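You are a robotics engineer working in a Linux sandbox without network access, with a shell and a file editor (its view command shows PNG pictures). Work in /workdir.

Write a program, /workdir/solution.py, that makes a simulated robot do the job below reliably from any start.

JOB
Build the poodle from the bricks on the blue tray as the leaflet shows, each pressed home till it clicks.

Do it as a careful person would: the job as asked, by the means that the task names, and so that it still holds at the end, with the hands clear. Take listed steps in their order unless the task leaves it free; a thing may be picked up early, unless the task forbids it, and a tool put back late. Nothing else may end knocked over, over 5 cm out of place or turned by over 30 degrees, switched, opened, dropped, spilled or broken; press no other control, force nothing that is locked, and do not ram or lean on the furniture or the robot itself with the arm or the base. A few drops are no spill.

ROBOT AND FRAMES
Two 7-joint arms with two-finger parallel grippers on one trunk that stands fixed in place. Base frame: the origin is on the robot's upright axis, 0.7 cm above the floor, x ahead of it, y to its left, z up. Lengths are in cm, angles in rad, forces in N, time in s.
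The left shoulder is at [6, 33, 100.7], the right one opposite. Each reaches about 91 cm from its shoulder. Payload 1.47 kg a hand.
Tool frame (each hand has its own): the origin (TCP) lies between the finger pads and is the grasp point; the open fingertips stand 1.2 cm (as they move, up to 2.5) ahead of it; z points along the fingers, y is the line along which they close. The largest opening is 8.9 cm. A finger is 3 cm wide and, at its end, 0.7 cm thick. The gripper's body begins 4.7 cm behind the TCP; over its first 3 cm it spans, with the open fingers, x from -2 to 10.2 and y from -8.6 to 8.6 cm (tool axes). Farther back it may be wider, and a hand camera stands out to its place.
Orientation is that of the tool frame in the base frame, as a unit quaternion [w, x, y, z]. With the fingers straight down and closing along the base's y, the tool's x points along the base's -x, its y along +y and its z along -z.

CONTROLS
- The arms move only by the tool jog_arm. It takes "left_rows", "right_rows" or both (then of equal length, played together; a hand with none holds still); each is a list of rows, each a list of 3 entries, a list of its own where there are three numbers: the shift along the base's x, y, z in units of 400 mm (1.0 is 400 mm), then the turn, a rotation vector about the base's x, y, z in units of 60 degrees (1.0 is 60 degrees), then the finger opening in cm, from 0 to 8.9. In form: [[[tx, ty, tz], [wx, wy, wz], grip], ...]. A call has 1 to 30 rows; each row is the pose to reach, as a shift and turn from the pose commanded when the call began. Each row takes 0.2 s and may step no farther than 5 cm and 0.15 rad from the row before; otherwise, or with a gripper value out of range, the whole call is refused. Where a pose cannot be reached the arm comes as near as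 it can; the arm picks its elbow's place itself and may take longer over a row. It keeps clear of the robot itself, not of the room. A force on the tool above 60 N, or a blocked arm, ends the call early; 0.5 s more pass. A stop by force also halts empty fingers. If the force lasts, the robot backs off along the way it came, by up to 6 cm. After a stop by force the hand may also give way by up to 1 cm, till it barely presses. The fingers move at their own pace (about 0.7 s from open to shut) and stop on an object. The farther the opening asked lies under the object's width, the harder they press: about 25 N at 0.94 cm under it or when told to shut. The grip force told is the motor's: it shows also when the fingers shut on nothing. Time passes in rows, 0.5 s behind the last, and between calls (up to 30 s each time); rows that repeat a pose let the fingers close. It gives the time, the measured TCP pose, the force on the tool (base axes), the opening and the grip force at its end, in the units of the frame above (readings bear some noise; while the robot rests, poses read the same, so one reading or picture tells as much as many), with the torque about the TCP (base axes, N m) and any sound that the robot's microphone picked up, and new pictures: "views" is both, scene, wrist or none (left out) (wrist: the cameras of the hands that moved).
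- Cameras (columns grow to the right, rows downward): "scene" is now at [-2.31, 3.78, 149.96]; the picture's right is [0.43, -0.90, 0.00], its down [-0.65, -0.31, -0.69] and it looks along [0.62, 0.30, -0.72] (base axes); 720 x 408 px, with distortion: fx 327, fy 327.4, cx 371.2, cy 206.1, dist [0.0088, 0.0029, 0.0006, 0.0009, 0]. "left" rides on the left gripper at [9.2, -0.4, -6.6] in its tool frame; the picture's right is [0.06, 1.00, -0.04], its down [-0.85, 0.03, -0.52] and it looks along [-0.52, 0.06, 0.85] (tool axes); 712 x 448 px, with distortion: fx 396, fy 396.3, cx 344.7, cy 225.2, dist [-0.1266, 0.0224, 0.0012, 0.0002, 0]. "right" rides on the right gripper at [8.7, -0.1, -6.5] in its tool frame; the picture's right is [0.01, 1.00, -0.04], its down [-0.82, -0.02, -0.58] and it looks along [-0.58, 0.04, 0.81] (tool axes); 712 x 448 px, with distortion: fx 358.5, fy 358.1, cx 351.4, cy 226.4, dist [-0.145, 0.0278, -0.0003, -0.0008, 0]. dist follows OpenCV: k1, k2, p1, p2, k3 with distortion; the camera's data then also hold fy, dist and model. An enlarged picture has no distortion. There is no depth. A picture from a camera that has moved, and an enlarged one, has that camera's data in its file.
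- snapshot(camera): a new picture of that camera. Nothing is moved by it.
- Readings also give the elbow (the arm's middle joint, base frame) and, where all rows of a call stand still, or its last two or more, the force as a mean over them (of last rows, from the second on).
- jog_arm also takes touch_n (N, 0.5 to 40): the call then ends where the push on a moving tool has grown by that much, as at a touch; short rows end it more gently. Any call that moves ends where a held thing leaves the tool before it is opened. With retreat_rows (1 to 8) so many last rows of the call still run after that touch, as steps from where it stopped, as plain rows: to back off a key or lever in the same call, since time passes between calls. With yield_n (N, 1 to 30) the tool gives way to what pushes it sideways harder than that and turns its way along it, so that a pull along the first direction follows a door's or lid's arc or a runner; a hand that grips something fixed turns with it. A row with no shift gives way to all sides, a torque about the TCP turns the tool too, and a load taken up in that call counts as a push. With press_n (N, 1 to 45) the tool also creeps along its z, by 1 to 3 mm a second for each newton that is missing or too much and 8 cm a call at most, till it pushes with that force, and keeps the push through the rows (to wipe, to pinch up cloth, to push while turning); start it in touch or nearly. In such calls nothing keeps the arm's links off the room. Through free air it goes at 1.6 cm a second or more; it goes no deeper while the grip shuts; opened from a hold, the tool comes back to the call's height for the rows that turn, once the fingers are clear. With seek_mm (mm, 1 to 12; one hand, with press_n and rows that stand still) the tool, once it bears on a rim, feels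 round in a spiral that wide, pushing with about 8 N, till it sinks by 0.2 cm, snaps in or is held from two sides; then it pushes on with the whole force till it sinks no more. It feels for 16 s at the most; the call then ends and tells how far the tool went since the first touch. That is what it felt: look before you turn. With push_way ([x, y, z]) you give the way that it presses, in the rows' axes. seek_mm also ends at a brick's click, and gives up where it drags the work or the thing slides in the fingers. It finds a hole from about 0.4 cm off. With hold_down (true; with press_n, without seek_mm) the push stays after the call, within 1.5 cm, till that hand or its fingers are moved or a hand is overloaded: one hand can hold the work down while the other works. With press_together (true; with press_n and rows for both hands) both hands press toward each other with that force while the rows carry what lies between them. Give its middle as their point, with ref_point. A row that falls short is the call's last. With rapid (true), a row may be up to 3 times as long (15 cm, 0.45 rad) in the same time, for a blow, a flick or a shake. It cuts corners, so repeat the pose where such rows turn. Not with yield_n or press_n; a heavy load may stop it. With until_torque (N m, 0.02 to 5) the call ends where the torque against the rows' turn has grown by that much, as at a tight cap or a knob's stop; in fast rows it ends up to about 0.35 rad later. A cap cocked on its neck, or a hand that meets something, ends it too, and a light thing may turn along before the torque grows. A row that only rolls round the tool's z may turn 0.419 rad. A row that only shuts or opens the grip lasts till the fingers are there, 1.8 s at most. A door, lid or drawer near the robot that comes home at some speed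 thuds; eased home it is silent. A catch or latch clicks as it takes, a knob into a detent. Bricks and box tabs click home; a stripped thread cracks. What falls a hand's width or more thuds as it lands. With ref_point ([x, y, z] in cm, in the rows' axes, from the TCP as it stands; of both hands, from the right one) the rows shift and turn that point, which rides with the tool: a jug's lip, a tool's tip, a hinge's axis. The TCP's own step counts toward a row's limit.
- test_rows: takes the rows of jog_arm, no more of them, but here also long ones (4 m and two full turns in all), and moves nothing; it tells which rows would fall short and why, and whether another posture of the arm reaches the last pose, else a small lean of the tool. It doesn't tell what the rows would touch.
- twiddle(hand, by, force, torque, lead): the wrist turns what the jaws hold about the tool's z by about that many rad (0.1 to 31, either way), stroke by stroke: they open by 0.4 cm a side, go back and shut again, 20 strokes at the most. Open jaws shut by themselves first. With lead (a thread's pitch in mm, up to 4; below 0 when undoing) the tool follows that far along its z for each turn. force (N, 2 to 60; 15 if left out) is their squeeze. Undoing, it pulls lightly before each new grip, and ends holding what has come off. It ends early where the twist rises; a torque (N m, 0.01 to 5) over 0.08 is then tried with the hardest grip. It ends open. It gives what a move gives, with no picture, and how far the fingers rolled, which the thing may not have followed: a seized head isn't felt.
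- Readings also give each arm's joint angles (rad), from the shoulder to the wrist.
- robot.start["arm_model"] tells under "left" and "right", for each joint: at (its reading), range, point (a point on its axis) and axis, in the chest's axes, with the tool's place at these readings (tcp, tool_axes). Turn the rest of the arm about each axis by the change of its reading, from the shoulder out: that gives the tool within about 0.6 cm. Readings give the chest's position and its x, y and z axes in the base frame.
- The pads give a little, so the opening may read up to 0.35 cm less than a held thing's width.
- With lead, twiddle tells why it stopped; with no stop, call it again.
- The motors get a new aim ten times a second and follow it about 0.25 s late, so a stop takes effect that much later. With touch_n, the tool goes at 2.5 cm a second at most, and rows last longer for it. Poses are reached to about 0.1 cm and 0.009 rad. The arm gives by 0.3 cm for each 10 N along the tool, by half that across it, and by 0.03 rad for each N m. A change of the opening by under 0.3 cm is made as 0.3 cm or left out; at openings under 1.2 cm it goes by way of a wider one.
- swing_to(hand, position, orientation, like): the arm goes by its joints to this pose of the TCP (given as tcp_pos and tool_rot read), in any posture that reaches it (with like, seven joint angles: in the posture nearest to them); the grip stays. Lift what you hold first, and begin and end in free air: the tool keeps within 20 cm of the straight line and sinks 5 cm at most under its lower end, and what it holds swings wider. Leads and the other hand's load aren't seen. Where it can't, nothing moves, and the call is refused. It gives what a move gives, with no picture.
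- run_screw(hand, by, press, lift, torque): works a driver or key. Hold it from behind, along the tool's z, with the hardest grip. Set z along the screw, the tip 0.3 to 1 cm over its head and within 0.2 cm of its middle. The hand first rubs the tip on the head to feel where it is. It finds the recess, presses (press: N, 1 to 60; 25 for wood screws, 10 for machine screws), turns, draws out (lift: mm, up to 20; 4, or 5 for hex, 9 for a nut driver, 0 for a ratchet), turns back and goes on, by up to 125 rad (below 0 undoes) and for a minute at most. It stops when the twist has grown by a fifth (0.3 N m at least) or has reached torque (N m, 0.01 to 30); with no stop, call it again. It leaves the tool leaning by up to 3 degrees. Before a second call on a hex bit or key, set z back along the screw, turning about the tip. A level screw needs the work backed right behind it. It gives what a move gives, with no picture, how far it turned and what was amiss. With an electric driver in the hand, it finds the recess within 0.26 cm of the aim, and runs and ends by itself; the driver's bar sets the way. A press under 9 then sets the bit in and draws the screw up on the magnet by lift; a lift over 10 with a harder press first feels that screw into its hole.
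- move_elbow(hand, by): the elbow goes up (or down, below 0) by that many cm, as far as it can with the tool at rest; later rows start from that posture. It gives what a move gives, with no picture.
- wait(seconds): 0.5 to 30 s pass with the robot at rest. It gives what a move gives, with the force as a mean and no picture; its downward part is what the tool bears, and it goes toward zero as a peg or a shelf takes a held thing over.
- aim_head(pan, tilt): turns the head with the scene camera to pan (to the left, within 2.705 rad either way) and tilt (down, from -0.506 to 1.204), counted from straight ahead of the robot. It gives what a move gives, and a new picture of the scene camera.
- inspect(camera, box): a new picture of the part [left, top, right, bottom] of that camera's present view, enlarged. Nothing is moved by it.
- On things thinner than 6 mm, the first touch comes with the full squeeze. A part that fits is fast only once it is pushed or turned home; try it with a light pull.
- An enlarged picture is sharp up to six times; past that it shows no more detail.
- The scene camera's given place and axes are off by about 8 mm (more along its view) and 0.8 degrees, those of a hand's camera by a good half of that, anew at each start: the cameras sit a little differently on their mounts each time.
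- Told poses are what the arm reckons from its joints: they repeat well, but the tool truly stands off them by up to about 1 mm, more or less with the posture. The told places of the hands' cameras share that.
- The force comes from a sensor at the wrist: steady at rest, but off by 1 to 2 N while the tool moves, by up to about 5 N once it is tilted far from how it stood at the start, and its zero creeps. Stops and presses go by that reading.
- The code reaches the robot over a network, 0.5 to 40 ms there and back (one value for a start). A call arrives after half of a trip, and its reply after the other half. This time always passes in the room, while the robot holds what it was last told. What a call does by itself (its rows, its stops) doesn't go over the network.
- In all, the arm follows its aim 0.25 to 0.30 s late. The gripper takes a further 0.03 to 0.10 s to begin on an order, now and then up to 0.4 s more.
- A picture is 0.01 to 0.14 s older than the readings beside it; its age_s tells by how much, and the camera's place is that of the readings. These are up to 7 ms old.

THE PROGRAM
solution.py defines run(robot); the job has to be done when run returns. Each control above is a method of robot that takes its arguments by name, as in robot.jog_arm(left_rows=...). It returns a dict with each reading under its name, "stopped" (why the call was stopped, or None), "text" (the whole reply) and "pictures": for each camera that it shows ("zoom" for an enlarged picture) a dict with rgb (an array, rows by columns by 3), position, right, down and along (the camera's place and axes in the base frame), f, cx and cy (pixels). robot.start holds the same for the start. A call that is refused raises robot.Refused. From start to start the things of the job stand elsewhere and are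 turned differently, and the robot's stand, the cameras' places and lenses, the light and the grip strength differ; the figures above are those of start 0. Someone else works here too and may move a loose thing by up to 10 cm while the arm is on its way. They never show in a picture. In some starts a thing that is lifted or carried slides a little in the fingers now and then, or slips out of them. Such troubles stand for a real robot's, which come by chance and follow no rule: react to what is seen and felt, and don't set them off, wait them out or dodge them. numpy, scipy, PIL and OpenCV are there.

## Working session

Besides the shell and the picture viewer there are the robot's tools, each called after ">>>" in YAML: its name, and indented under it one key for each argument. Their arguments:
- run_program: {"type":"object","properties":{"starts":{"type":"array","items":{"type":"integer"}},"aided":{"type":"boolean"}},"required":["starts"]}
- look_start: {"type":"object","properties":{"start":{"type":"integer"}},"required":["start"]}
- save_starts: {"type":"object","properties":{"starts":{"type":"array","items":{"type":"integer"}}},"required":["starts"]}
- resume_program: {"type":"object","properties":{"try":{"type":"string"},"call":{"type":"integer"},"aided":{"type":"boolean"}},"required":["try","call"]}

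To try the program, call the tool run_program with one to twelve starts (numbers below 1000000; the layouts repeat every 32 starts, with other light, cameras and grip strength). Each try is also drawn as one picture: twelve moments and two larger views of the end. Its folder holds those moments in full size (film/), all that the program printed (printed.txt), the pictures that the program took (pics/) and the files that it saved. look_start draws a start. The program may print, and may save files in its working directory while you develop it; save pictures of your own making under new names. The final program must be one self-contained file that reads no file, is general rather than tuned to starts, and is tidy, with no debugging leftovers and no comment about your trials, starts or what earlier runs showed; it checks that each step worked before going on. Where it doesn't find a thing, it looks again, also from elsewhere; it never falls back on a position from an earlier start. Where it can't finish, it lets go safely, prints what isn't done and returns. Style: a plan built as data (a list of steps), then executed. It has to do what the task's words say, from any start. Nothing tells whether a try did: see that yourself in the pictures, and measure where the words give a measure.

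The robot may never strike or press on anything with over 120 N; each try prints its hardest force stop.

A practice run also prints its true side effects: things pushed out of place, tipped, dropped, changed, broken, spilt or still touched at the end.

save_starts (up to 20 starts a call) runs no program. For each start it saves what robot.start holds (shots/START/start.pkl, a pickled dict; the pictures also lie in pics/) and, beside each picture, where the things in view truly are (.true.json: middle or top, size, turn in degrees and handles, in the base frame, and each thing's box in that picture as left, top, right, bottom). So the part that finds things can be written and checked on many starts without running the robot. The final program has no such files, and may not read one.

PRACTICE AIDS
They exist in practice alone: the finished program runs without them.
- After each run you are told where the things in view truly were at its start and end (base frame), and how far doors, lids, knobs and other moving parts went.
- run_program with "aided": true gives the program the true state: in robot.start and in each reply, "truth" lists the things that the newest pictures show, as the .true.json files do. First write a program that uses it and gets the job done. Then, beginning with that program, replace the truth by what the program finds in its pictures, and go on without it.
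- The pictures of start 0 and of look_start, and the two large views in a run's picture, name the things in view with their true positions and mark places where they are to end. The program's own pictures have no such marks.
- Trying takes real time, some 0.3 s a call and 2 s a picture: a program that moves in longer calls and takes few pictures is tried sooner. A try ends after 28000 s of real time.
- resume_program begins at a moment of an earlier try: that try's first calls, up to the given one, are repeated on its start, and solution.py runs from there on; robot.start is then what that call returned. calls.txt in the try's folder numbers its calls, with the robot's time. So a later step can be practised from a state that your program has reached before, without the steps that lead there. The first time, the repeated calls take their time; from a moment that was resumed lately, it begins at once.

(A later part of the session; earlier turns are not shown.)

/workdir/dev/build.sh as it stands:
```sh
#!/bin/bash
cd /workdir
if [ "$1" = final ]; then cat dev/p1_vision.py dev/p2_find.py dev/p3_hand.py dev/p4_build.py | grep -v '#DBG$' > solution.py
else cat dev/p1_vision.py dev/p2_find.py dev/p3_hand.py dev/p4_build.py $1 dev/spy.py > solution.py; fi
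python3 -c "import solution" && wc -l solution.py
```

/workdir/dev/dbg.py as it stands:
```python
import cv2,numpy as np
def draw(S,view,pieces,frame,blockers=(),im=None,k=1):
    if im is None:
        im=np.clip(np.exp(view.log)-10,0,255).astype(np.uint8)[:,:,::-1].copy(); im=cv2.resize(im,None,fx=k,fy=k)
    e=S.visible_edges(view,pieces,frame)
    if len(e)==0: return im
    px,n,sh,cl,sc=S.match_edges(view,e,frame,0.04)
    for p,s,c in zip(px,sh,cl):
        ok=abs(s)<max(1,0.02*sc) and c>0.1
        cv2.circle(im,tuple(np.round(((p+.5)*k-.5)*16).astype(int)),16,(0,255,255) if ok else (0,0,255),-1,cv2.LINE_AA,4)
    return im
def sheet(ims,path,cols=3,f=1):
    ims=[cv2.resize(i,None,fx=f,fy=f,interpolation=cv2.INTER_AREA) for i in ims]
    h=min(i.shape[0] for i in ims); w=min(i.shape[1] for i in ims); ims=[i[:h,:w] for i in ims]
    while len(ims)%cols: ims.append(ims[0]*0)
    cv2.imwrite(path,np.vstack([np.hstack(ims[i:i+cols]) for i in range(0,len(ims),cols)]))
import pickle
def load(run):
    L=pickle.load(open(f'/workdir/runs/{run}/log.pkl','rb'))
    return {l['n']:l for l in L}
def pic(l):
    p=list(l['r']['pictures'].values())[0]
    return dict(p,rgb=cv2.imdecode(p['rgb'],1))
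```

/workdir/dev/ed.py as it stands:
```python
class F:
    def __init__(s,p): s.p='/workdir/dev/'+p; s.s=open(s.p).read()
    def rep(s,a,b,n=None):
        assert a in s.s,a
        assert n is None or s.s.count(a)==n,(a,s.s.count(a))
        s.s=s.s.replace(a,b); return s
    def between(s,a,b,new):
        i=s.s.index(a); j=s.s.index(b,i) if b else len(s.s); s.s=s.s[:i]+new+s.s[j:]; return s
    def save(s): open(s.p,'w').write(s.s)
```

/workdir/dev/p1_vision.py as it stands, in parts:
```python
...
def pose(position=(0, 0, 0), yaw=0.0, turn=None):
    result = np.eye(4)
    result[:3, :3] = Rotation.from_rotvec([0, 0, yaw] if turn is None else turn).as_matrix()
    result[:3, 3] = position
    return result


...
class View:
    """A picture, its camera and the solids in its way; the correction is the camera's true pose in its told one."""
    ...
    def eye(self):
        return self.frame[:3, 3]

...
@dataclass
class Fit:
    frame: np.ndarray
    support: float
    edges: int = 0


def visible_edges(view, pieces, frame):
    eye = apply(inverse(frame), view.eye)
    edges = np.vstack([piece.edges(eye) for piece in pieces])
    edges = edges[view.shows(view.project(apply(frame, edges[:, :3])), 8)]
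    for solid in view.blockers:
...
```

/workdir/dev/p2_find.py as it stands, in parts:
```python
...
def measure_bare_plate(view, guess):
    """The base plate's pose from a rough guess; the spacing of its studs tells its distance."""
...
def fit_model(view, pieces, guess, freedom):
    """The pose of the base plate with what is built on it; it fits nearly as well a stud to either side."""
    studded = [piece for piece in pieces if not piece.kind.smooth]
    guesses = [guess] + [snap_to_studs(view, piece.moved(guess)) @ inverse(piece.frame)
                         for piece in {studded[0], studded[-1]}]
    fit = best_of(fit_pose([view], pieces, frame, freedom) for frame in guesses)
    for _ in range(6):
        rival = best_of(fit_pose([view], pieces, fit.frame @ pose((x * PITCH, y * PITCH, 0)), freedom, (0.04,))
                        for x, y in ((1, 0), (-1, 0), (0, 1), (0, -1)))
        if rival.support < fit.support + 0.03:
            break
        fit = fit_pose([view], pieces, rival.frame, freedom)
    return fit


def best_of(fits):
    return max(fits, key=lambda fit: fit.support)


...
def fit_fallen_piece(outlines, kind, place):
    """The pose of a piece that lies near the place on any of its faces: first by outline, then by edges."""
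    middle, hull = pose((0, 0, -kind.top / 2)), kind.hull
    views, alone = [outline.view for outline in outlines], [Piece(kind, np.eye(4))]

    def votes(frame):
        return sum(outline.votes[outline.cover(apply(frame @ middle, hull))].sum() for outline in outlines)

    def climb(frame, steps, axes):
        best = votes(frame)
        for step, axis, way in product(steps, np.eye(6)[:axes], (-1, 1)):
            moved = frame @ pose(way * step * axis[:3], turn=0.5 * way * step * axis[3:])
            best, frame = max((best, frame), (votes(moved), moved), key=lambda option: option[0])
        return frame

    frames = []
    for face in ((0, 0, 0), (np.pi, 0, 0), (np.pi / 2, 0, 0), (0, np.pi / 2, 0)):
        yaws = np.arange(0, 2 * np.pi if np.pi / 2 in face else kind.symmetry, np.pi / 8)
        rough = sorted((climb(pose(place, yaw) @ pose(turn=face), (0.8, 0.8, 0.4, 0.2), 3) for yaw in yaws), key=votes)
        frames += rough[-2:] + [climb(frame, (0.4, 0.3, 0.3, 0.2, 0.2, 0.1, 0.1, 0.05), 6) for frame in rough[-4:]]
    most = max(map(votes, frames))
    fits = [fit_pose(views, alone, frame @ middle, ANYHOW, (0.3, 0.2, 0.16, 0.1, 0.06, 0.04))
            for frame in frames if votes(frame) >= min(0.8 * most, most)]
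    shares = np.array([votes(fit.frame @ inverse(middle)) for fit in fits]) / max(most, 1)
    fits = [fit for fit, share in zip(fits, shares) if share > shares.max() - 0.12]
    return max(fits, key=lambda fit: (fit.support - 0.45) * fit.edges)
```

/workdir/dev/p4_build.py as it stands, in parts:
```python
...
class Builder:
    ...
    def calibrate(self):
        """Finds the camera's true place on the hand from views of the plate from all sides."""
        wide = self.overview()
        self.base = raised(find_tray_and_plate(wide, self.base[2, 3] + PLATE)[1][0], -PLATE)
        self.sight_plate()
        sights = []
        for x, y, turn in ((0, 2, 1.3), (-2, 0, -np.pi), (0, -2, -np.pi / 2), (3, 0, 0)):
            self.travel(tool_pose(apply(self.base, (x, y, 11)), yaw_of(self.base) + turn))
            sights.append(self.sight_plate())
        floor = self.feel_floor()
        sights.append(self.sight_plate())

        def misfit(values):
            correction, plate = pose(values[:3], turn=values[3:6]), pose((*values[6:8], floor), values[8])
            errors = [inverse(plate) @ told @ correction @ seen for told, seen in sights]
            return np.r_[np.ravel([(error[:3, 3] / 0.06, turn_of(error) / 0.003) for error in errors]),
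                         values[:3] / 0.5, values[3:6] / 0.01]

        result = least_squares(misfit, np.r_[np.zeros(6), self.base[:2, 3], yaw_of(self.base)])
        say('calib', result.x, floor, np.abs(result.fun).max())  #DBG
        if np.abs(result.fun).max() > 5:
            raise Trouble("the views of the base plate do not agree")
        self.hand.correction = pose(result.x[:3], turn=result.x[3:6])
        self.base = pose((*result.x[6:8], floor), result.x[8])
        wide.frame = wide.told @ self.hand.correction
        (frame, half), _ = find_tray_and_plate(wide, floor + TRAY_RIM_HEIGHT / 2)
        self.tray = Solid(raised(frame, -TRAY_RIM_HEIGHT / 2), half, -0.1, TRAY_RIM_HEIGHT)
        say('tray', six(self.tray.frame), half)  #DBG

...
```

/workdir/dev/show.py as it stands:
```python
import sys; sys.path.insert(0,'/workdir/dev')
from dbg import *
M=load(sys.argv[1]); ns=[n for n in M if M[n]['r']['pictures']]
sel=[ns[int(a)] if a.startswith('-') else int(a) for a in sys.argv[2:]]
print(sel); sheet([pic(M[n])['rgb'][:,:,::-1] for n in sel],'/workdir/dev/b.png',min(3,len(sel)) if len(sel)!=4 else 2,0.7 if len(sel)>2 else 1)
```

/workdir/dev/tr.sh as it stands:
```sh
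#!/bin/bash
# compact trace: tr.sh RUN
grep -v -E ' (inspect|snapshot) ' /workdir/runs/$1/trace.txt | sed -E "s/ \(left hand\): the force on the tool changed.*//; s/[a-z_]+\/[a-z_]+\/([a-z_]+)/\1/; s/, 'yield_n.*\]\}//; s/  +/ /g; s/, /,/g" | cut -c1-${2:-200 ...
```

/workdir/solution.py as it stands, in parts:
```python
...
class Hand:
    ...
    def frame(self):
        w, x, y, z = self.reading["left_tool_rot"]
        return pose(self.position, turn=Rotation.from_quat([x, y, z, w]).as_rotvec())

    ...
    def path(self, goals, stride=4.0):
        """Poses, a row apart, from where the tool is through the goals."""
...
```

>>> run_program:
  starts: [34,42,43,45,46,48,50,51]
  aided: true

```text
start 34: the program ran to its end; ended at 891 s after 629 calls; force stops 0; side effects: none; picture: runs/017_start34/film.png
truly, at the start (base frame, cm): white round brick middle [51.1, 42.1, 91.6], turned -107.0 degrees; white round brick middle [44.1, 5.7, 91.6], turned 147.0 degrees; pink two-by-two brick middle [60.4, 12.3, 91.6], turned -36.0 degrees; pink two-by-two brick middle [50.2, 6.2, 91.6], turned 101.0 degrees; pink two-by-six brick middle [60.9, 21.7, 91.6], turned 53.0 degrees; white two-by-three brick middle [55.9, 35.2, 91.6], turned -148.0 degrees; white round brick middle [43.1, 42.9, 91.6], turned 55.0 degrees; teal two-by-two building plate middle [58.3, 4.6, 90.9], turned -13.0 degrees; pink two-by-three brick middle [59.2, 43.6, 91.6], turned 177.0 degrees; black one-by-two building tile middle [35.2, 42.9, 90.7], turned 90.0 degrees; white round brick middle [36.6, 4.9, 91.6], turned -70.0 degrees; green base plate middle [40.8, 22.6, 90.9], turned -88.0 degrees; blue play tray middle [48.8, 23.2, 90.6], turned -87.0 degrees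; red ring middle [49.7, -14.3, 100.7], turned -114.0 degrees; orange ring middle [49.7, -14.3, 98.6], turned -114.0 degrees; yellow ring middle [49.7, -14.3, 96.5], turned -114.0 degrees
truly, at the end (base frame, cm): white round brick middle [40.0, 21.3, 92.2], turned -87.0 degrees; white round brick middle [39.7, 27.7, 92.2], turned -177.0 degrees; pink two-by-two brick middle [40.0, 21.3, 94.1], turned -87.0 degrees; pink two-by-two brick middle [39.7, 27.7, 94.1], turned -87.0 degrees; pink two-by-six brick middle [39.9, 24.5, 96.0], turned -87.0 degrees; white two-by-three brick middle [40.0, 22.1, 98.0], turned -87.0 degrees; white round brick middle [40.0, 21.3, 102.4], turned -177.0 degrees; teal two-by-two building plate middle [40.0, 21.3, 99.2], turned 3.0 degrees; pink two-by-three brick middle [40.1, 20.5, 100.5], turned 93.0 degrees; black one-by-two building tile middle [40.0, -1.2, 90.7], turned 156.0 degrees; white round brick middle [39.7, 27.7, 98.0], turned 93.0 degrees; green base plate middle [40.0, 22.9, 90.9], turned -87.0 degrees; red ring middle [49.7, -14.3, 100.7], turned -114.0 degrees; orange ring middle [49.7, -14.3, 98.6], turned -114.0 degrees; yellow ring middle [49.7, -14.3, 96.5], turned -114.0 degrees; blue play tray middle [48.9, 23.1, 90.6], turned -87.0 degrees
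truly, parts that move: top drawer slides from 0 (shut) to 400 (open) mm: 26.5 at the start, 26.5 to 26.5 on the way, 26.5 at the end
front paw: the white round brick is no longer where it was
front paw: injected drop
hind leg: injected drop
tail: injected drop
nose: injected drop
nose: there is no room for the fingers beside the black 1x2 tile
nose: there is no room for the fingers beside the black 1x2 tile
nose: there is no room for the fingers beside the black 1x2 tile
nose: there is no room for the fingers beside the black 1x2 tile
nose: there is no room for the fingers beside the black 1x2 tile
nose: there is no room for the fingers beside the black 1x2 tile
nose: there is no room for the fingers beside the black 1x2 tile
Giving up: nose failed 8 times.
Not done: nose.

start 42: the program ran to its end; ended at 809 s after 553 calls; force stops 0; side effects: none; picture: runs/017_start42/film.png
truly, at the start (base frame, cm): white round brick middle [48.3, 42.1, 91.1], turned -121.0 degrees; white round brick middle [44.4, 3.6, 91.1], turned -60.0 degrees; pink two-by-two brick middle [56.7, 11.4, 91.1], turned 65.0 degrees; pink two-by-two brick middle [50.0, 6.1, 91.1], turned -79.0 degrees; pink two-by-six brick middle [57.5, 23.8, 91.1], turned -33.0 degrees; white two-by-three brick middle [55.4, 31.4, 91.1], turned -88.0 degrees; white round brick middle [42.3, 43.1, 91.1], turned -133.0 degrees; teal two-by-two building plate middle [58.4, 0.6, 90.5], turned 17.0 degrees; pink two-by-three brick middle [54.9, 39.9, 91.1], turned 35.0 degrees; black one-by-two building tile middle [33.7, 40.2, 90.3], turned -68.0 degrees; white round brick middle [34.8, 2.5, 91.1], turned -37.0 degrees; green base plate middle [39.3, 19.9, 90.5], turned -88.0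 degrees; red ring middle [53.0, -14.5, 100.5], turned -126.0 degrees; orange ring middle [53.0, -14.5, 98.4], turned -126.0 degrees; blue play tray middle [47.3, 20.4, 90.2], turned -88.0 degrees; yellow ring middle [53.0, -14.5, 96.2], turned -126.0 degrees
truly, at the end (base frame, cm): white round brick middle [38.8, 18.5, 91.8], turned 1.0 degrees; white round brick middle [38.7, 24.9, 91.8], turned -89.0 degrees; pink two-by-two brick middle [38.8, 18.5, 93.7], turned 91.0 degrees; pink two-by-two brick middle [38.7, 24.9, 93.7], turned 1.0 degrees; pink two-by-six brick middle [38.7, 21.7, 95.6], turned -89.0 degrees; white two-by-three brick middle [38.8, 19.3, 97.5], turned -89.0 degrees; white round brick middle [38.8, 18.5, 102.0], turned 1.0 degrees; teal two-by-two building plate middle [38.8, 18.5, 98.8], turned 1.0 degrees; pink two-by-three brick middle [38.8, 17.7, 100.1], turned 91.0 degrees; black one-by-two building tile middle [38.8, 16.1, 101.2], turned 1.0 degrees; white round brick middle [38.7, 24.9, 97.6], turned 1.0 degrees; green base plate middle [38.8, 20.1, 90.5], turned -89.0 degrees; blue play tray middle [47.3, 20.4, 90.2], turned -88.0 degrees; red ring middle [53.0, -14.5, 100.5], turned -126.0 degrees; orange ring middle [53.0, -14.5, 98.4], turned -126.0 degrees; yellow ring middle [53.0, -14.5, 96.2], turned -126.0 degrees
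truly, parts that move: top drawer slides from 0 (shut) to 400 (open) mm: 63.7 at the start, 63.7 to 63.7 on the way, 63.7 at the end
front paw: injected drop
hind leg: injected drop
tail: injected drop
topknot: injected drop
All pieces are pressed home.

start 43: the program ran to its end; ended at 3312 s after 2014 calls; force stops 0; side effects: none; picture: runs/017_start43/film.png
truly, at the start (base frame, cm): white round brick middle [58.5, 44.7, 90.6], turned -50.0 degrees; white round brick middle [44.5, 6.0, 90.6], turned 124.0 degrees; pink two-by-two brick middle [59.0, 13.2, 90.6], turned -166.0 degrees; pink two-by-two brick middle [53.4, 9.2, 90.6], turned -126.0 degrees; pink two-by-six brick middle [61.9, 20.3, 90.6], turned -9.0 degrees; white two-by-three brick middle [65.4, 33.5, 90.6], turned -179.0 degrees; white round brick middle [52.7, 43.5, 90.6], turned 101.0 degrees; teal two-by-two building plate middle [57.1, 4.6, 90.0], turned -18.0 degrees; pink two-by-three brick middle [64.9, 39.6, 90.6], turned 104.0 degrees; black one-by-two building tile middle [42.8, 45.1, 89.8], turned 106.0 degrees; white round brick middle [38.7, 8.4, 90.6], turned -164.0 degrees; toy box middle [56.5, -62.2, 104.3], turned -99.0 degrees; green base plate middle [44.3, 24.0, 90.0], turned -99.0 degrees; red ring middle [42.7, -13.9, 100.0], turned -54.0 degrees; orange ring middle [42.7, -13.9, 97.8], turned -54.0 degrees; yellow ring middle [42.7, -13.9, 95.7], turned -54.0 degrees
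truly, at the end (base frame, cm): white round brick middle [58.5, 44.7, 90.6], turned -50.0 degrees; white round brick middle [43.1, 22.4, 91.2], turned 80.0 degrees; pink two-by-two brick middle [44.2, 28.7, 93.2], turned 170.0 degrees; pink two-by-two brick middle [43.1, 22.4, 93.2], turned -100.0 degrees; pink two-by-six brick middle [43.7, 25.5, 95.1], turned 80.0 degrees; white two-by-three brick middle [43.3, 23.2, 97.0], turned 80.0 degrees; white round brick middle [44.2, 28.7, 97.0], turned 170.0 degrees; teal two-by-two building plate middle [60.8, 23.3, 90.0], turned 36.0 degrees; pink two-by-three brick middle [64.9, 39.6, 90.6], turned 104.0 degrees; black one-by-two building tile middle [42.8, 45.1, 89.8], turned 106.0 degrees; white round brick middle [44.2, 28.7, 91.2], turned 170.0 degrees; toy box middle [56.5, -62.2, 104.3], turned -99.0 degrees; green base plate middle [43.4, 24.0, 90.0], turned -100.0 degrees; red ring middle [42.7, -13.9, 100.0], turned -54.0 degrees; orange ring middle [42.7, -13.9, 97.8], turned -54.0 degrees; yellow ring middle [42.7, -13.9, 95.7], turned -54.0 degrees
truly, parts that move: top drawer slides from 0 (shut) to 400 (open) mm: 0 at the start, 0 to 0 on the way, 0 at the end
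front leg: injected drop
body: injected drop
collar: injected drop
collar: a fallen piece does not stand up
collar: a fallen piece does not stand up
collar: a fallen piece does not stand up
collar: a fallen piece does not stand up
collar: a fallen piece does not stand up
collar: a fallen piece does not stand up
collar: a fallen piece does not stand up
Giving up: collar failed 8 times.
Not done: collar, head, topknot, nose.

start 45: the program ran to its end; ended at 783 s after 543 calls; force stops 0; side effects: none; picture: runs/017_start45/film.png
truly, at the start (base frame, cm): white round brick middle [50.3, 52.9, 92.1], turned 87.0 degrees; white round brick middle [45.2, 13.0, 92.1], turned 66.0 degrees; pink two-by-two brick middle [57.7, 21.2, 92.1], turned -38.0 degrees; pink two-by-two brick middle [55.5, 12.9, 92.1], turned -94.0 degrees; pink two-by-six brick middle [59.5, 32.2, 92.1], turned 5.0 degrees; white two-by-three brick middle [58.7, 39.8, 92.1], turned -77.0 degrees; white round brick middle [42.4, 51.3, 92.1], turned -3.0 degrees; teal two-by-two building plate middle [61.4, 16.4, 91.5], turned -164.0 degrees; pink two-by-three brick middle [56.1, 50.5, 92.1], turned -166.0 degrees; black one-by-two building tile middle [35.1, 49.9, 91.3], turned 92.0 degrees; white round brick middle [38.4, 11.9, 92.1], turned -39.0 degrees; red ring middle [48.4, -7.7, 101.5], turned -121.0 degrees; orange ring middle [48.4, -7.7, 99.4], turned -121.0 degrees; yellow ring middle [48.4, -7.7, 97.2], turned -121.0 degrees; green ring middle [48.4, -7.7, 95.1], turned -121.0 degrees; blue ring middle [48.4, -7.7, 92.9], turned -121.0 degrees
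truly, at the end (base frame, cm): white round brick middle [41.4, 27.9, 103.0], turned -175.0 degrees; white round brick middle [40.8, 34.3, 92.8], turned 95.0 degrees; pink two-by-two brick middle [41.4, 27.9, 94.7], turned 5.0 degrees; pink two-by-two brick middle [40.8, 34.3, 94.7], turned -85.0 degrees; pink two-by-six brick middle [41.1, 31.1, 96.6], turned 95.0 degrees; white two-by-three brick middle [41.3, 28.7, 98.5], turned 95.0 degrees; white round brick middle [41.4, 27.9, 92.8], turned -175.0 degrees; teal two-by-two building plate middle [41.4, 27.9, 99.8], turned -175.0 degrees; pink two-by-three brick middle [41.5, 27.1, 101.1], turned -85.0 degrees; black one-by-two building tile middle [41.6, 25.5, 102.2], turned 6.0 degrees; white round brick middle [40.8, 34.3, 98.6], turned -85.0 degrees; green base plate middle [41.3, 29.5, 91.5], turned -85.0 degrees; red ring middle [48.4, -7.7, 101.5], turned -121.0 degrees; blue play tray middle [49.6, 30.0, 91.2], turned -84.0 degrees; orange ring middle [48.4, -7.7, 99.4], turned -121.0 degrees; yellow ring middle [48.4, -7.7, 97.2], turned -121.0 degrees
truly, parts that move: top drawer slides from 0 (shut) to 400 (open) mm: 0 at the start, 0 to 0 on the way, 0 at the end
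front paw: injected drop
tail: injected drop
chest: injected drop
topknot: injected drop
All pieces are pressed home.

start 46: the program ran to its end; ended at 712 s after 504 calls; force stops 0; side effects: none; picture: runs/017_start46/film.png
truly, at the start (base frame, cm): white round brick middle [63.5, 32.0, 92.0], turned -68.0 degrees; white round brick middle [47.1, -2.0, 92.0], turned 52.0 degrees; pink two-by-two brick middle [61.9, -0.7, 92.0], turned -170.0 degrees; pink two-by-two brick middle [54.8, -1.1, 92.0], turned -82.0 degrees; pink two-by-six brick middle [63.5, 10.2, 92.0], turned 92.0 degrees; white two-by-three brick middle [66.8, 19.6, 92.0], turned 178.0 degrees; white round brick middle [58.3, 31.8, 92.0], turned 7.0 degrees; teal two-by-two building plate middle [59.2, -5.8, 91.3], turned -141.0 degrees; pink two-by-three brick middle [69.6, 30.0, 92.0], turned -115.0 degrees; black one-by-two building tile middle [49.5, 36.3, 91.1], turned -125.0 degrees; white round brick middle [39.7, 0.0, 92.0], turned -97.0 degrees; red ring middle [45.8, -26.9, 100.6], turned -114.0 degrees; orange ring middle [45.8, -26.9, 98.6], turned -114.0 degrees; yellow ring middle [45.8, -26.9, 96.6], turned -114.0 degrees; green ring middle [45.8, -26.9, 94.6], turned -114.0 degrees; green base plate middle [48.6, 14.7, 91.3], turned -105.0 degrees
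truly, at the end (base frame, cm): white round brick middle [47.8, 13.0, 102.8], turned 75.0 degrees; white round brick middle [49.4, 19.2, 92.6], turned 76.0 degrees; pink two-by-two brick middle [49.4, 19.2, 94.5], turned 165.0 degrees; pink two-by-two brick middle [47.8, 13.0, 94.5], turned 75.0 degrees; pink two-by-six brick middle [48.6, 16.1, 96.4], turned -105.0 degrees; white two-by-three brick middle [48.0, 13.7, 98.4], turned -105.0 degrees; white round brick middle [47.8, 13.0, 92.6], turned 75.0 degrees; teal two-by-two building plate middle [47.8, 13.0, 99.6], turned -105.0 degrees; pink two-by-three brick middle [47.6, 12.2, 100.9], turned 75.0 degrees; black one-by-two building tile middle [47.2, 10.7, 102.0], turned -15.0 degrees; white round brick middle [49.4, 19.2, 98.4], turned -15.0 degrees; red ring middle [45.8, -26.9, 100.6], turned -114.0 degrees; orange ring middle [45.8, -26.9, 98.6], turned -114.0 degrees; yellow ring middle [45.8, -26.9, 96.6], turned -114.0 degrees; green ring middle [45.8, -26.9, 94.6], turned -114.0 degrees; blue ring middle [45.8, -26.9, 92.6], turned -114.0 degrees
truly, parts that move: top drawer slides from 0 (shut) to 400 (open) mm: 0 at the start, 0 to 0 on the way, 0 at the end
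front paw: injected drop
hind leg: injected drop
hind leg: the pink 2x2 brick is no longer where it was
body: injected drop
chest: injected drop
All pieces are pressed home.

start 48: the program ran to its end; ended at 3202 s after 1969 calls; force stops 0; side effects: none; picture: runs/017_start48/film.png
truly, at the start (base frame, cm): white round brick middle [41.0, 60.7, 90.9], turned 179.0 degrees; white round brick middle [44.1, 19.8, 90.9], turned -69.0 degrees; pink two-by-two brick middle [54.6, 31.0, 90.9], turned 145.0 degrees; pink two-by-two brick middle [52.3, 25.3, 90.9], turned -7.0 degrees; pink two-by-six brick middle [52.3, 40.2, 90.9], turned -28.0 degrees; white two-by-three brick middle [50.0, 50.9, 90.9], turned -136.0 degrees; white round brick middle [38.1, 55.8, 90.9], turned 117.0 degrees; teal two-by-two building plate middle [59.5, 22.1, 90.3], turned 59.0 degrees; pink two-by-three brick middle [48.8, 59.7, 90.9], turned -18.0 degrees; white round brick middle [36.3, 17.7, 90.9], turned 88.0 degrees; red ring middle [52.5, 5.2, 100.1], turned -80.0 degrees; orange ring middle [52.5, 5.2, 98.0], turned -80.0 degrees; yellow ring middle [52.5, 5.3, 95.9], turned -80.0 degrees; green ring middle [52.5, 5.3, 93.8], turned -80.0 degrees; blue play tray middle [45.1, 38.7, 89.9], turned -77.0 degrees; green base plate middle [37.3, 36.7, 90.3], turned -77.0 degrees
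truly, at the end (base frame, cm): white round brick middle [41.4, 61.1, 90.9], turned 179.0 degrees; white round brick middle [35.6, 42.1, 91.5], turned -78.0 degrees; pink two-by-two brick middle [35.6, 42.1, 93.5], turned 102.0 degrees; pink two-by-two brick middle [37.0, 35.8, 93.5], turned -168.0 degrees; pink two-by-six brick middle [36.3, 39.0, 95.4], turned -78.0 degrees; white two-by-three brick middle [36.8, 36.6, 97.3], turned -78.0 degrees; white round brick middle [37.0, 35.8, 91.5], turned -168.0 degrees; teal two-by-two building plate middle [51.0, 44.8, 90.3], turned 14.0 degrees; pink two-by-three brick middle [49.2, 60.2, 90.9], turned -18.0 degrees; black one-by-two building tile middle [28.1, 56.6, 90.1], turned -85.0 degrees; white round brick middle [35.6, 42.1, 97.3], turned -168.0 degrees; green base plate middle [36.7, 37.4, 90.3], turned -78.0 degrees; blue play tray middle [45.5, 39.2, 89.9], turned -77.0 degrees; red ring middle [52.5, 5.2, 100.1], turned -80.0 degrees; orange ring middle [52.5, 5.2, 98.0], turned -80.0 degrees
truly, parts that move: top drawer slides from 0 (shut) to 400 (open) mm: 0 at the start, 0 to 0 on the way, 0 at the end
hind leg: injected drop
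body: the pink 2x6 brick is no longer where it was
body: injected drop
collar: injected drop
collar: a fallen piece does not stand up
collar: a fallen piece does not stand up
collar: a fallen piece does not stand up
collar: a fallen piece does not stand up
collar: a fallen piece does not stand up
collar: a fallen piece does not stand up
collar: a fallen piece does not stand up
Giving up: collar failed 8 times.
Not done: collar, head, topknot, nose.

start 50: the program ran to its end; ended at 288 s after 174 calls; force stops 0; side effects: none; picture: runs/017_start50/film.png
truly, at the start (base frame, cm): white round brick middle [57.1, 35.7, 92.5], turned 70.0 degrees; white round brick middle [45.9, -2.3, 92.5], turned 71.0 degrees; pink two-by-two brick middle [61.4, 6.4, 92.5], turned 173.0 degrees; pink two-by-two brick middle [53.9, 1.8, 92.5], turned 39.0 degrees; pink two-by-six brick middle [59.5, 14.7, 92.5], turned -1.0 degrees; white two-by-three brick middle [62.7, 32.2, 92.5], turned -153.0 degrees; white round brick middle [48.5, 38.3, 92.5], turned 80.0 degrees; teal two-by-two building plate middle [61.9, -0.9, 91.9], turned 67.0 degrees; pink two-by-three brick middle [60.9, 25.1, 92.5], turned 1.0 degrees; black one-by-two building tile middle [40.6, 36.0, 91.7], turned -65.0 degrees; white round brick middle [37.2, -1.6, 92.5], turned -168.0 degrees; red ring middle [47.7, -25.8, 101.6], turned -116.0 degrees; orange ring middle [47.7, -25.8, 99.5], turned -116.0 degrees; yellow ring middle [47.7, -25.8, 97.4], turned -116.0 degrees; green ring middle [47.5, -25.7, 95.3], turned -117.0 degrees; blue ring middle [47.5, -25.7, 93.3], turned -117.0 degrees
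truly, at the end (base frame, cm): white round brick middle [45.9, -2.3, 92.5], turned 71.0 degrees; pink two-by-two brick middle [61.4, 6.4, 92.5], turned 173.0 degrees; pink two-by-two brick middle [53.9, 1.8, 92.5], turned 39.0 degrees; pink two-by-six brick middle [59.5, 14.7, 92.5], turned -1.0 degrees; teal two-by-two building plate middle [61.9, -0.9, 91.9], turned 67.0 degrees; pink two-by-three brick middle [60.9, 25.1, 92.5], turned 1.0 degrees; white round brick middle [37.2, -1.6, 92.5], turned -168.0 degrees; green base plate middle [43.9, 15.5, 91.9], turned -94.0 degrees; blue play tray middle [51.9, 15.2, 91.5], turned -93.0 degrees; red ring middle [47.7, -25.8, 101.6], turned -116.0 degrees; orange ring middle [47.7, -25.8, 99.5], turned -116.0 degrees; yellow ring middle [47.7, -25.8, 97.4], turned -116.0 degrees; green ring middle [47.5, -25.7, 95.3], turned -117.0 degrees; blue ring middle [47.5, -25.7, 93.3], turned -117.0 degrees; stacking rings middle [47.5, -25.7, 97.5], turned -117.0 degrees; top drawer middle [52.7, -2.1, 77.5], slid to 0.0 (shut 0.0, open 40.0)
truly, parts that move: top drawer slides from 0 (shut) to 400 (open) mm: 0 at the start, 0 to 0 on the way, 0 at the end
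getting ready: the views of the base plate do not agree
getting ready: the views of the base plate do not agree
getting ready: the views of the base plate do not agree
getting ready: the views of the base plate do not agree
getting ready: the views of the base plate do not agree
getting ready: the views of the base plate do not agree
getting ready: the views of the base plate do not agree
getting ready: the views of the base plate do not agree
Giving up: getting ready failed 8 times.
Not done: hind paw, front paw, hind leg, front leg, body, tail, chest, collar, head, topknot, nose.

start 51: the program ran to its end; ended at 849 s after 568 calls; force stops 0; side effects: none; picture: runs/017_start51/film.png
truly, at the start (base frame, cm): white round brick middle [62.6, 55.4, 92.6], turned 8.0 degrees; white round brick middle [60.4, 15.9, 92.6], turned 51.0 degrees; pink two-by-two brick middle [72.1, 20.6, 92.6], turned 140.0 degrees; pink two-by-two brick middle [68.3, 15.7, 92.6], turned -116.0 degrees; pink two-by-six brick middle [72.7, 35.7, 92.6], turned 90.0 degrees; white two-by-three brick middle [68.7, 54.6, 92.6], turned 128.0 degrees; white round brick middle [55.3, 52.9, 92.6], turned 100.0 degrees; teal two-by-two building plate middle [74.9, 14.6, 91.9], turned 56.0 degrees; pink two-by-three brick middle [73.0, 46.2, 92.6], turned -117.0 degrees; black one-by-two building tile middle [48.4, 52.1, 91.7], turned 98.0 degrees; white round brick middle [53.3, 13.3, 92.6], turned 135.0 degrees; green base plate middle [54.8, 31.9, 91.9], turned -85.0 degrees; blue play tray middle [62.8, 32.8, 91.6], turned -85.0 degrees
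truly, at the end (base frame, cm): white round brick middle [54.7, 30.8, 103.4], turned -175.0 degrees; white round brick middle [54.7, 30.8, 93.2], turned 95.0 degrees; pink two-by-two brick middle [54.2, 37.2, 95.1], turned -175.0 degrees; pink two-by-two brick middle [54.7, 30.8, 95.1], turned -85.0 degrees; pink two-by-six brick middle [54.4, 34.0, 97.0], turned 95.0 degrees; white two-by-three brick middle [54.6, 31.6, 99.0], turned -85.0 degrees; white round brick middle [54.1, 37.2, 99.0], turned -85.0 degrees; teal two-by-two building plate middle [54.7, 30.8, 100.2], turned 5.0 degrees; pink two-by-three brick middle [54.7, 30.0, 101.5], turned -85.0 degrees; black one-by-two building tile middle [54.9, 28.4, 102.6], turned -175.0 degrees; white round brick middle [54.2, 37.2, 93.2], turned 95.0 degrees; green base plate middle [54.6, 32.4, 91.9], turned -85.0 degrees; blue play tray middle [62.8, 32.8, 91.6], turned -85.0 degrees
truly, parts that move: top drawer slides from 0 (shut) to 400 (open) mm: 45.2 at the start, 45.2 to 45.2 on the way, 45.2 at the end
front paw: injected drop
hind leg: injected drop
hind leg: the fingers did not close on the piece
front leg: injected drop
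tail: injected drop
All pieces are pressed home.
```

```bash
cd /workdir; dev/tr.sh 017_start50 150 | head -28; grep '# calib' runs/017_start50/trace.txt | head -3; for s in 43 48; do sed -n '/INJECT collar/,$p' runs/017_start$s/trace.txt | grep -E '# fallen|# set down|# grasp|short by' | head -8 | cut -c1-140; done;  sed -n '/INJECT nose/,$p' runs/017_start34/trace.txt | grep -E '# fallen|# set down|# grasp|tile' | head -5 | cut -c1-140
```

```text
0 0.0 start p [24.87,20.14,125.56] F [0.0,0.0,0.0] w 8.88 
1 5.0 park_right_hand p [24.87,20.16,125.55] F [0.0,-0.1,-0.1] w 8.88 
3 11.5 tuck_in_elbow swing_to {'hand': 'left','position': [24.87,20.14,125.56],'orientation': [0.0,0.2,0.98,-0.0],'like': [-1.15,-0.8,0.6,1.85,0.45,2.
5 13.1 glide d=[13.92,-5.14,-1.78] g=8.9 p [38.77,15.05,123.8] F [0.0,-0.1,-0.2] w 8.88 
 # plate [43.83,14.72,91.27,-0.3,0.2,-93.9] 0.997
8 15.8 glide d=[7.09,-0.4,-21.54] g=8.9 p [45.84,14.68,102.24] F [-0.2,-0.2,0.1] w 8.88 
 # plate [43.92,14.79,91.33,-0.3,0.1,-94.0] 0.979
 # elbow -1.297 0.194 [5.066,8.383,117.412]
10 17.7 mind_elbow move_elbow {'hand': 'left','by': -3.83} p [45.87,14.65,102.26] F [-0.1,-0.3,-0.2] w 8.88 el [5,9,118] 
11 22.0 glide d=[-0.9,1.1,0.03] g=8.9 p [44.96,15.72,102.29] F [0.0,-0.1,0.4] w 8.88 
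12 26.1 glide d=[-0.85,1.08,0.03] g=8.9 p [44.16,16.82,102.27] F [-0.1,-0.2,0.0] w 8.88 
 # plate [44.34,14.12,91.34,0.2,-0.7,-94.0] 0.979
 # elbow -0.042 4.714 [1.844,22.697,128.326]
14 27.8 mind_elbow move_elbow {'hand': 'left','by': -1.39} p [44.16,16.77,102.29] F [0.0,-0.2,0.2] w 8.88 el [2,23,129] 
15 31.2 glide d=[-1.92,-2.44,0.03] g=8.9 p [42.22,14.37,102.3] F [0.0,-0.1,0.0] w 8.88 
 # plate [43.59,16.07,91.32,0.6,-0.1,-94.0] 0.991
 # elbow -0.04 5.374 [0.267,22.485,127.963]
17 33.2 mind_elbow move_elbow {'hand': 'left','by': 4.83} p [42.19,14.34,102.32] F [0.0,0.0,0.0] w 8.88 el [0,22,128] 
18 36.6 glide d=[1.1,-1.32,-0.02] g=8.9 p [43.28,12.99,102.28] F [-0.2,-0.1,0.0] w 8.88 
 # plate [43.33,16.81,91.36,0.2,0.4,-94.0] 0.959
20 38.0 glide d=[0.05,3.79,-5.89] g=4.1 p [43.34,16.84,96.39] F [-0.1,-0.1,0.0] w 4.08 
21 41.2 feel_floor {'touch_n': 3} d=[-0.0,-0.02,-3.2] g=4.1 p [43.37,16.77,94.82] F [-0.2,-0.2,0.2] w 4.08 ["stopped in row 13
22 43.1 feel_floor d=[0.0,0.0,10.0] g=8.9 p [43.35,16.81,104.81] F [0.0,-0.2,0.2] w 8.84 
 # plate [43.2,15.23,91.32,0.1,0.4,-94.0] 0.972
 # calib [0.647,0.198,0.137,-0.005,-0.003,0.017,43.817,15.29,-1.657] 91.372 18.17
 # TROUBLE the views of the base plate do not agree
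25 44.8 let_go d=[0.0,0.0,0.0] g=8.9 p [43.35,16.81,104.81] F [0.0,-0.1,0.1] w 8.84 
26 45.7 let_go d=[-0.04,0.01,5.0] g=8.9 p [43.3,16.79,109.8] F [0.0,-0.4,0.0] w 8.84 
   # calib [0.647, 0.198, 0.137, -0.005, -0.003, 0.017, 43.817, 15.29, -1.657] 91.372 18.17
   # calib [0.661, 0.219, 0.103, -0.006, -0.004, 0.018, 43.825, 15.289, -1.658] 91.402 17.983
   # calib [0.64, 0.205, 0.134, -0.005, -0.003, 0.017, 43.827, 15.298, -1.657] 91.362 17.942
   # fallen [50.213, 1.383, 90.053] tilt 179.185 0.729 528
   # grasp [0.1, -0.0, -1.88, 121.6, -121.6, -11.5] cost 20.471 twist 0.427 over -11.049
   # stopped short by 0.001
   # set down [54.395, 29.575, 92.211] lean [1.084, -0.188, 0.0] twist 0.941 tilt 1.852 0.799 0.624
   # fallen [54.974, 33.197, 90.03] tilt 179.353 0.759 528
   # grasp [0.11, 0.0, -1.88, -0.0, -167.9, 0.0] cost 20.217 twist -0.705 over -13.641
   # stopped short by -0.026
   # set down [58.494, 26.505, 92.194] lean [-0.889, -0.648, -0.0] twist -1.363 tilt 1.833 0.153 0.0
   # fallen [38.113, 31.698, 90.961] tilt 179.925 0.884 440
   # grasp [-0.19, 0.0, -2.09, 121.3, -121.3, -12.1] cost 23.191 twist -1.841 over -31.955
   # stopped short by -0.026
   # set down [38.231, 53.737, 92.306] lean [0.597, 0.924, 0.0] twist 1.477 tilt 1.842 0.366 0.0
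   # fallen [34.916, 55.98, 90.38] tilt 179.553 0.845 543
   # grasp [0.1, 0.0, -1.88, 121.3, -121.3, -12.0] cost 19.979 twist -1.768 over -28.093
   # stopped short by -0.056
   # set down [49.474, 44.422, 92.481] lean [-0.584, -0.932, -0.0] twist -1.349 tilt 1.846 0.258 0.0
   # scan [('black 1x2 tile', [40.0, -1.1, 90.4])]
   # scan [('black 1x2 tile', [40.0, -1.2, 90.4])]
   # TROUBLE there is no room for the fingers beside the black 1x2 tile
   # scan [('black 1x2 tile', [40.0, -1.1, 90.4])]
   # scan [('black 1x2 tile', [40.0, -1.2, 90.3])]
```

```bash
cd /workdir && python3 dev/show.py 017_start50 7 9 13 16 19 23
```

```text
[7, 9, 13, 16, 19, 23]
```

View /workdir/dev/b.png

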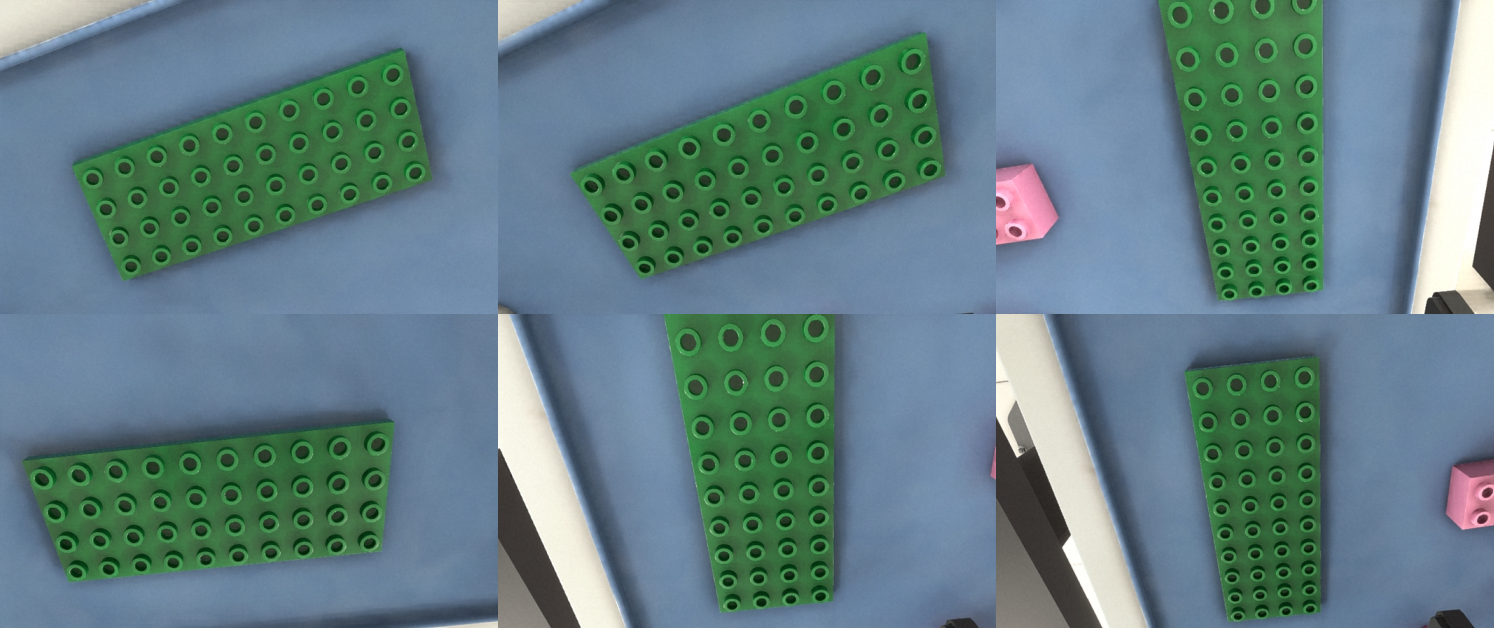

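```bash
cd /workdir/dev && cat > /tmp/e4.py <<'EOF'
import sys; sys.path.insert(0,'/workdir/dev')
from ed import F
F('p1_vision.py').rep("""    edges: int = 0
""",'''    edges: int = 0

    @property
    def score(self):
        """Edges that were found count for the fit, and those that were not count against it."""
        return (self.support - 0.45) * self.edges
''').rep('''class Fit:
''','''class Fit:
    """A pose, the share of its edges that the pictures bear out, and how many edge points were judged."""
''').save()
f=F('p2_find.py')
f.rep("if rival.support < fit.support + 0.03:","if rival.score < fit.score + 0.01 * fit.edges:")
f.rep("return max(fits, key=lambda fit: fit.support)","return max(fits, key=lambda fit: fit.score)")
f.rep("""    fits = [fit for fit, share in zip(fits, shares) if share > shares.max() - 0.12]
    return max(fits, key=lambda fit: (fit.support - 0.45) * fit.edges)
""","""    return best_of(fit for fit, share in zip(fits, shares) if share > shares.max() - 0.12)
""")
f.save()
F('p4_build.py').rep("(-2, 0, -np.pi), (0, -2, -np.pi / 2), (3, 0, 0))","(1.5, 0, -np.pi), (0, -2, -np.pi / 2), (-1.5, 0, 0))").save()
EOF
python3 /tmp/e4.py && ./build.sh && cat > t15.py <<'EOF'
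import sys,glob; sys.path[:0]=['/workdir/dev','/workdir']
from dbg import *
from solution import *
M=load('017_start50')
for n in (9,13,16,19,23):
    v=View(pic(M[n]),np.eye(4)); out=[]
    for dx,dy in ((0,0),(0,1.6),(0,-1.6),(1.6,0),(0,3.2),(-1,-3)):
        f=measure_bare_plate(v,pose((43.8+dx,15.3+dy,91.33),np.radians(-94))); out.append('%.2f %.2f s%.2f'%(*f.frame[:2,3],f.support))
    print(n,' | '.join(out))
EOF
python3 t15.py; cd ..; sed -n '/INJECT collar/,$p' runs/017_start43/trace.txt | grep -A9 '# grasp' | head -24 | cut -c1-170
```

```text
1648 solution.py
9 43.92 14.79 s0.98 | 43.91 14.79 s0.98 | 43.92 14.79 s0.98 | 43.92 14.79 s0.98 | 43.92 14.79 s0.98 | 43.92 14.79 s0.98
13 44.45 15.72 s0.99 | 44.45 15.72 s0.99 | 44.45 15.72 s0.99 | 44.45 15.72 s0.99 | 44.45 15.72 s0.99 | 44.45 15.72 s0.99
16 43.59 16.07 s0.99 | 43.59 16.07 s0.99 | 43.59 16.07 s0.99 | 43.59 16.07 s0.99 | 43.59 16.07 s0.99 | 43.59 16.07 s0.99
19 43.22 15.22 s0.96 | 43.22 15.22 s0.96 | 43.22 15.22 s0.96 | 43.22 15.22 s0.96 | 43.22 15.22 s0.96 | 43.22 15.22 s0.96
23 43.20 15.23 s0.97 | 43.20 15.23 s0.97 | 43.20 15.23 s0.97 | 43.20 15.23 s0.97 | 43.20 15.23 s0.97 | 43.20 15.23 s0.97
   # grasp [0.1, -0.0, -1.88, 121.6, -121.6, -11.5] cost 20.471 twist 0.427 over -11.049
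443 642.7 approach/travel/glide   d=[3.72, -2.88, -12.14] g=4.1 p [51.12, 1.84, 95.02] F [0.0, -0.3, 0.7] w 4.06 
444 645.0 take_stock/retrieve/close_on  {'touch_n': 3} d=[-0.48, -0.23, -2.61] g=4.1 p [50.71, 1.54, 92.41] F [0.3, 0.1, 0.4] w 4.06 
   # stopped short by 0.001
445 646.0 take_stock/retrieve/close_on   d=[0.0, 0.0, 0.0] g=0.0 p [50.71, 1.54, 92.41] F [0.2, 0.1, 0.4] w 3.16 
   # set down [54.395, 29.575, 92.211] lean [1.084, -0.188, 0.0] twist 0.941 tilt 1.852 0.799 0.624
   # elbow -3.664 -0.789 [15.269, 16.416, 123.602]
446 651.0 set_down/travel/mind_elbow move_elbow {'hand': 'left', 'by': 1.68}  p [50.7, 1.54, 92.41] F [0.3, 0.0, 0.5] w 3.16 el [15, 16, 123] 
447 655.7 set_down/travel/glide   d=[3.69, 28.03, 2.8] g=0.0 p [54.33, 29.66, 95.15] F [0.8, -0.1, 0.1] w 3.16 
448 658.8 take_stock/retrieve/set_down  {'touch_n': 3} d=[0.03, -0.04, -3.97] g=0.0 p [54.41, 29.61, 92.16] F [0.8, 0.0, 0.6] w 3.16 ["stopped in row 13 (left hand): the 
--
   # grasp [0.11, 0.0, -1.88, -0.0, -167.9, 0.0] cost 20.217 twist -0.705 over -13.641
486 714.4 approach/travel/glide   d=[2.78, -0.65, -2.33] g=4.1 p [53.94, 33.54, 104.78] F [0.6, -0.2, 0.1] w 4.06 
487 717.8 approach/travel/glide   d=[1.99, -0.47, -9.8] g=4.1 p [56.01, 33.01, 95.02] F [0.2, -0.1, 0.6] w 4.06 
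488 720.1 take_stock/retrieve/close_on  {'touch_n': 3} d=[-0.53, 0.09, -2.63] g=4.1 p [55.47, 33.08, 92.36] F [0.4, -0.1, 0.5] w 4.06 
   # stopped short by -0.026
489 721.0 take_stock/retrieve/close_on   d=[0.0, 0.0, 0.0] g=0.0 p [55.47, 33.08, 92.36] F [0.3, -0.3, 0.5] w 3.16 
   # set down [58.494, 26.505, 92.194] lean [-0.889, -0.648, -0.0] twist -1.363 tilt 1.833 0.153 0.0
   # elbow -8.107 3.269 [22.829, 12.506, 114.218]
490 724.0 set_down/travel/mind_elbow move_elbow {'hand': 'left', 'by': -3.74}  p [55.44, 33.12, 92.36] F [0.1, -0.1, 1.1] w 3.16 el [23, 12, 114] 
491 728.5 set_down/travel/glide   d=[3.05, -6.62, 2.83] g=0.0 p [58.49, 26.52, 95.17] F [0.1, -0.2, 0.3] w 3.16 
--
   # grasp [0.11, -0.0, -1.88, -121.3, -121.3, 12.1] cost 20.374 twist 1.824 over -17.143
   # elbow -0.141 6.979 [17.311, 15.307, 121.785]
```

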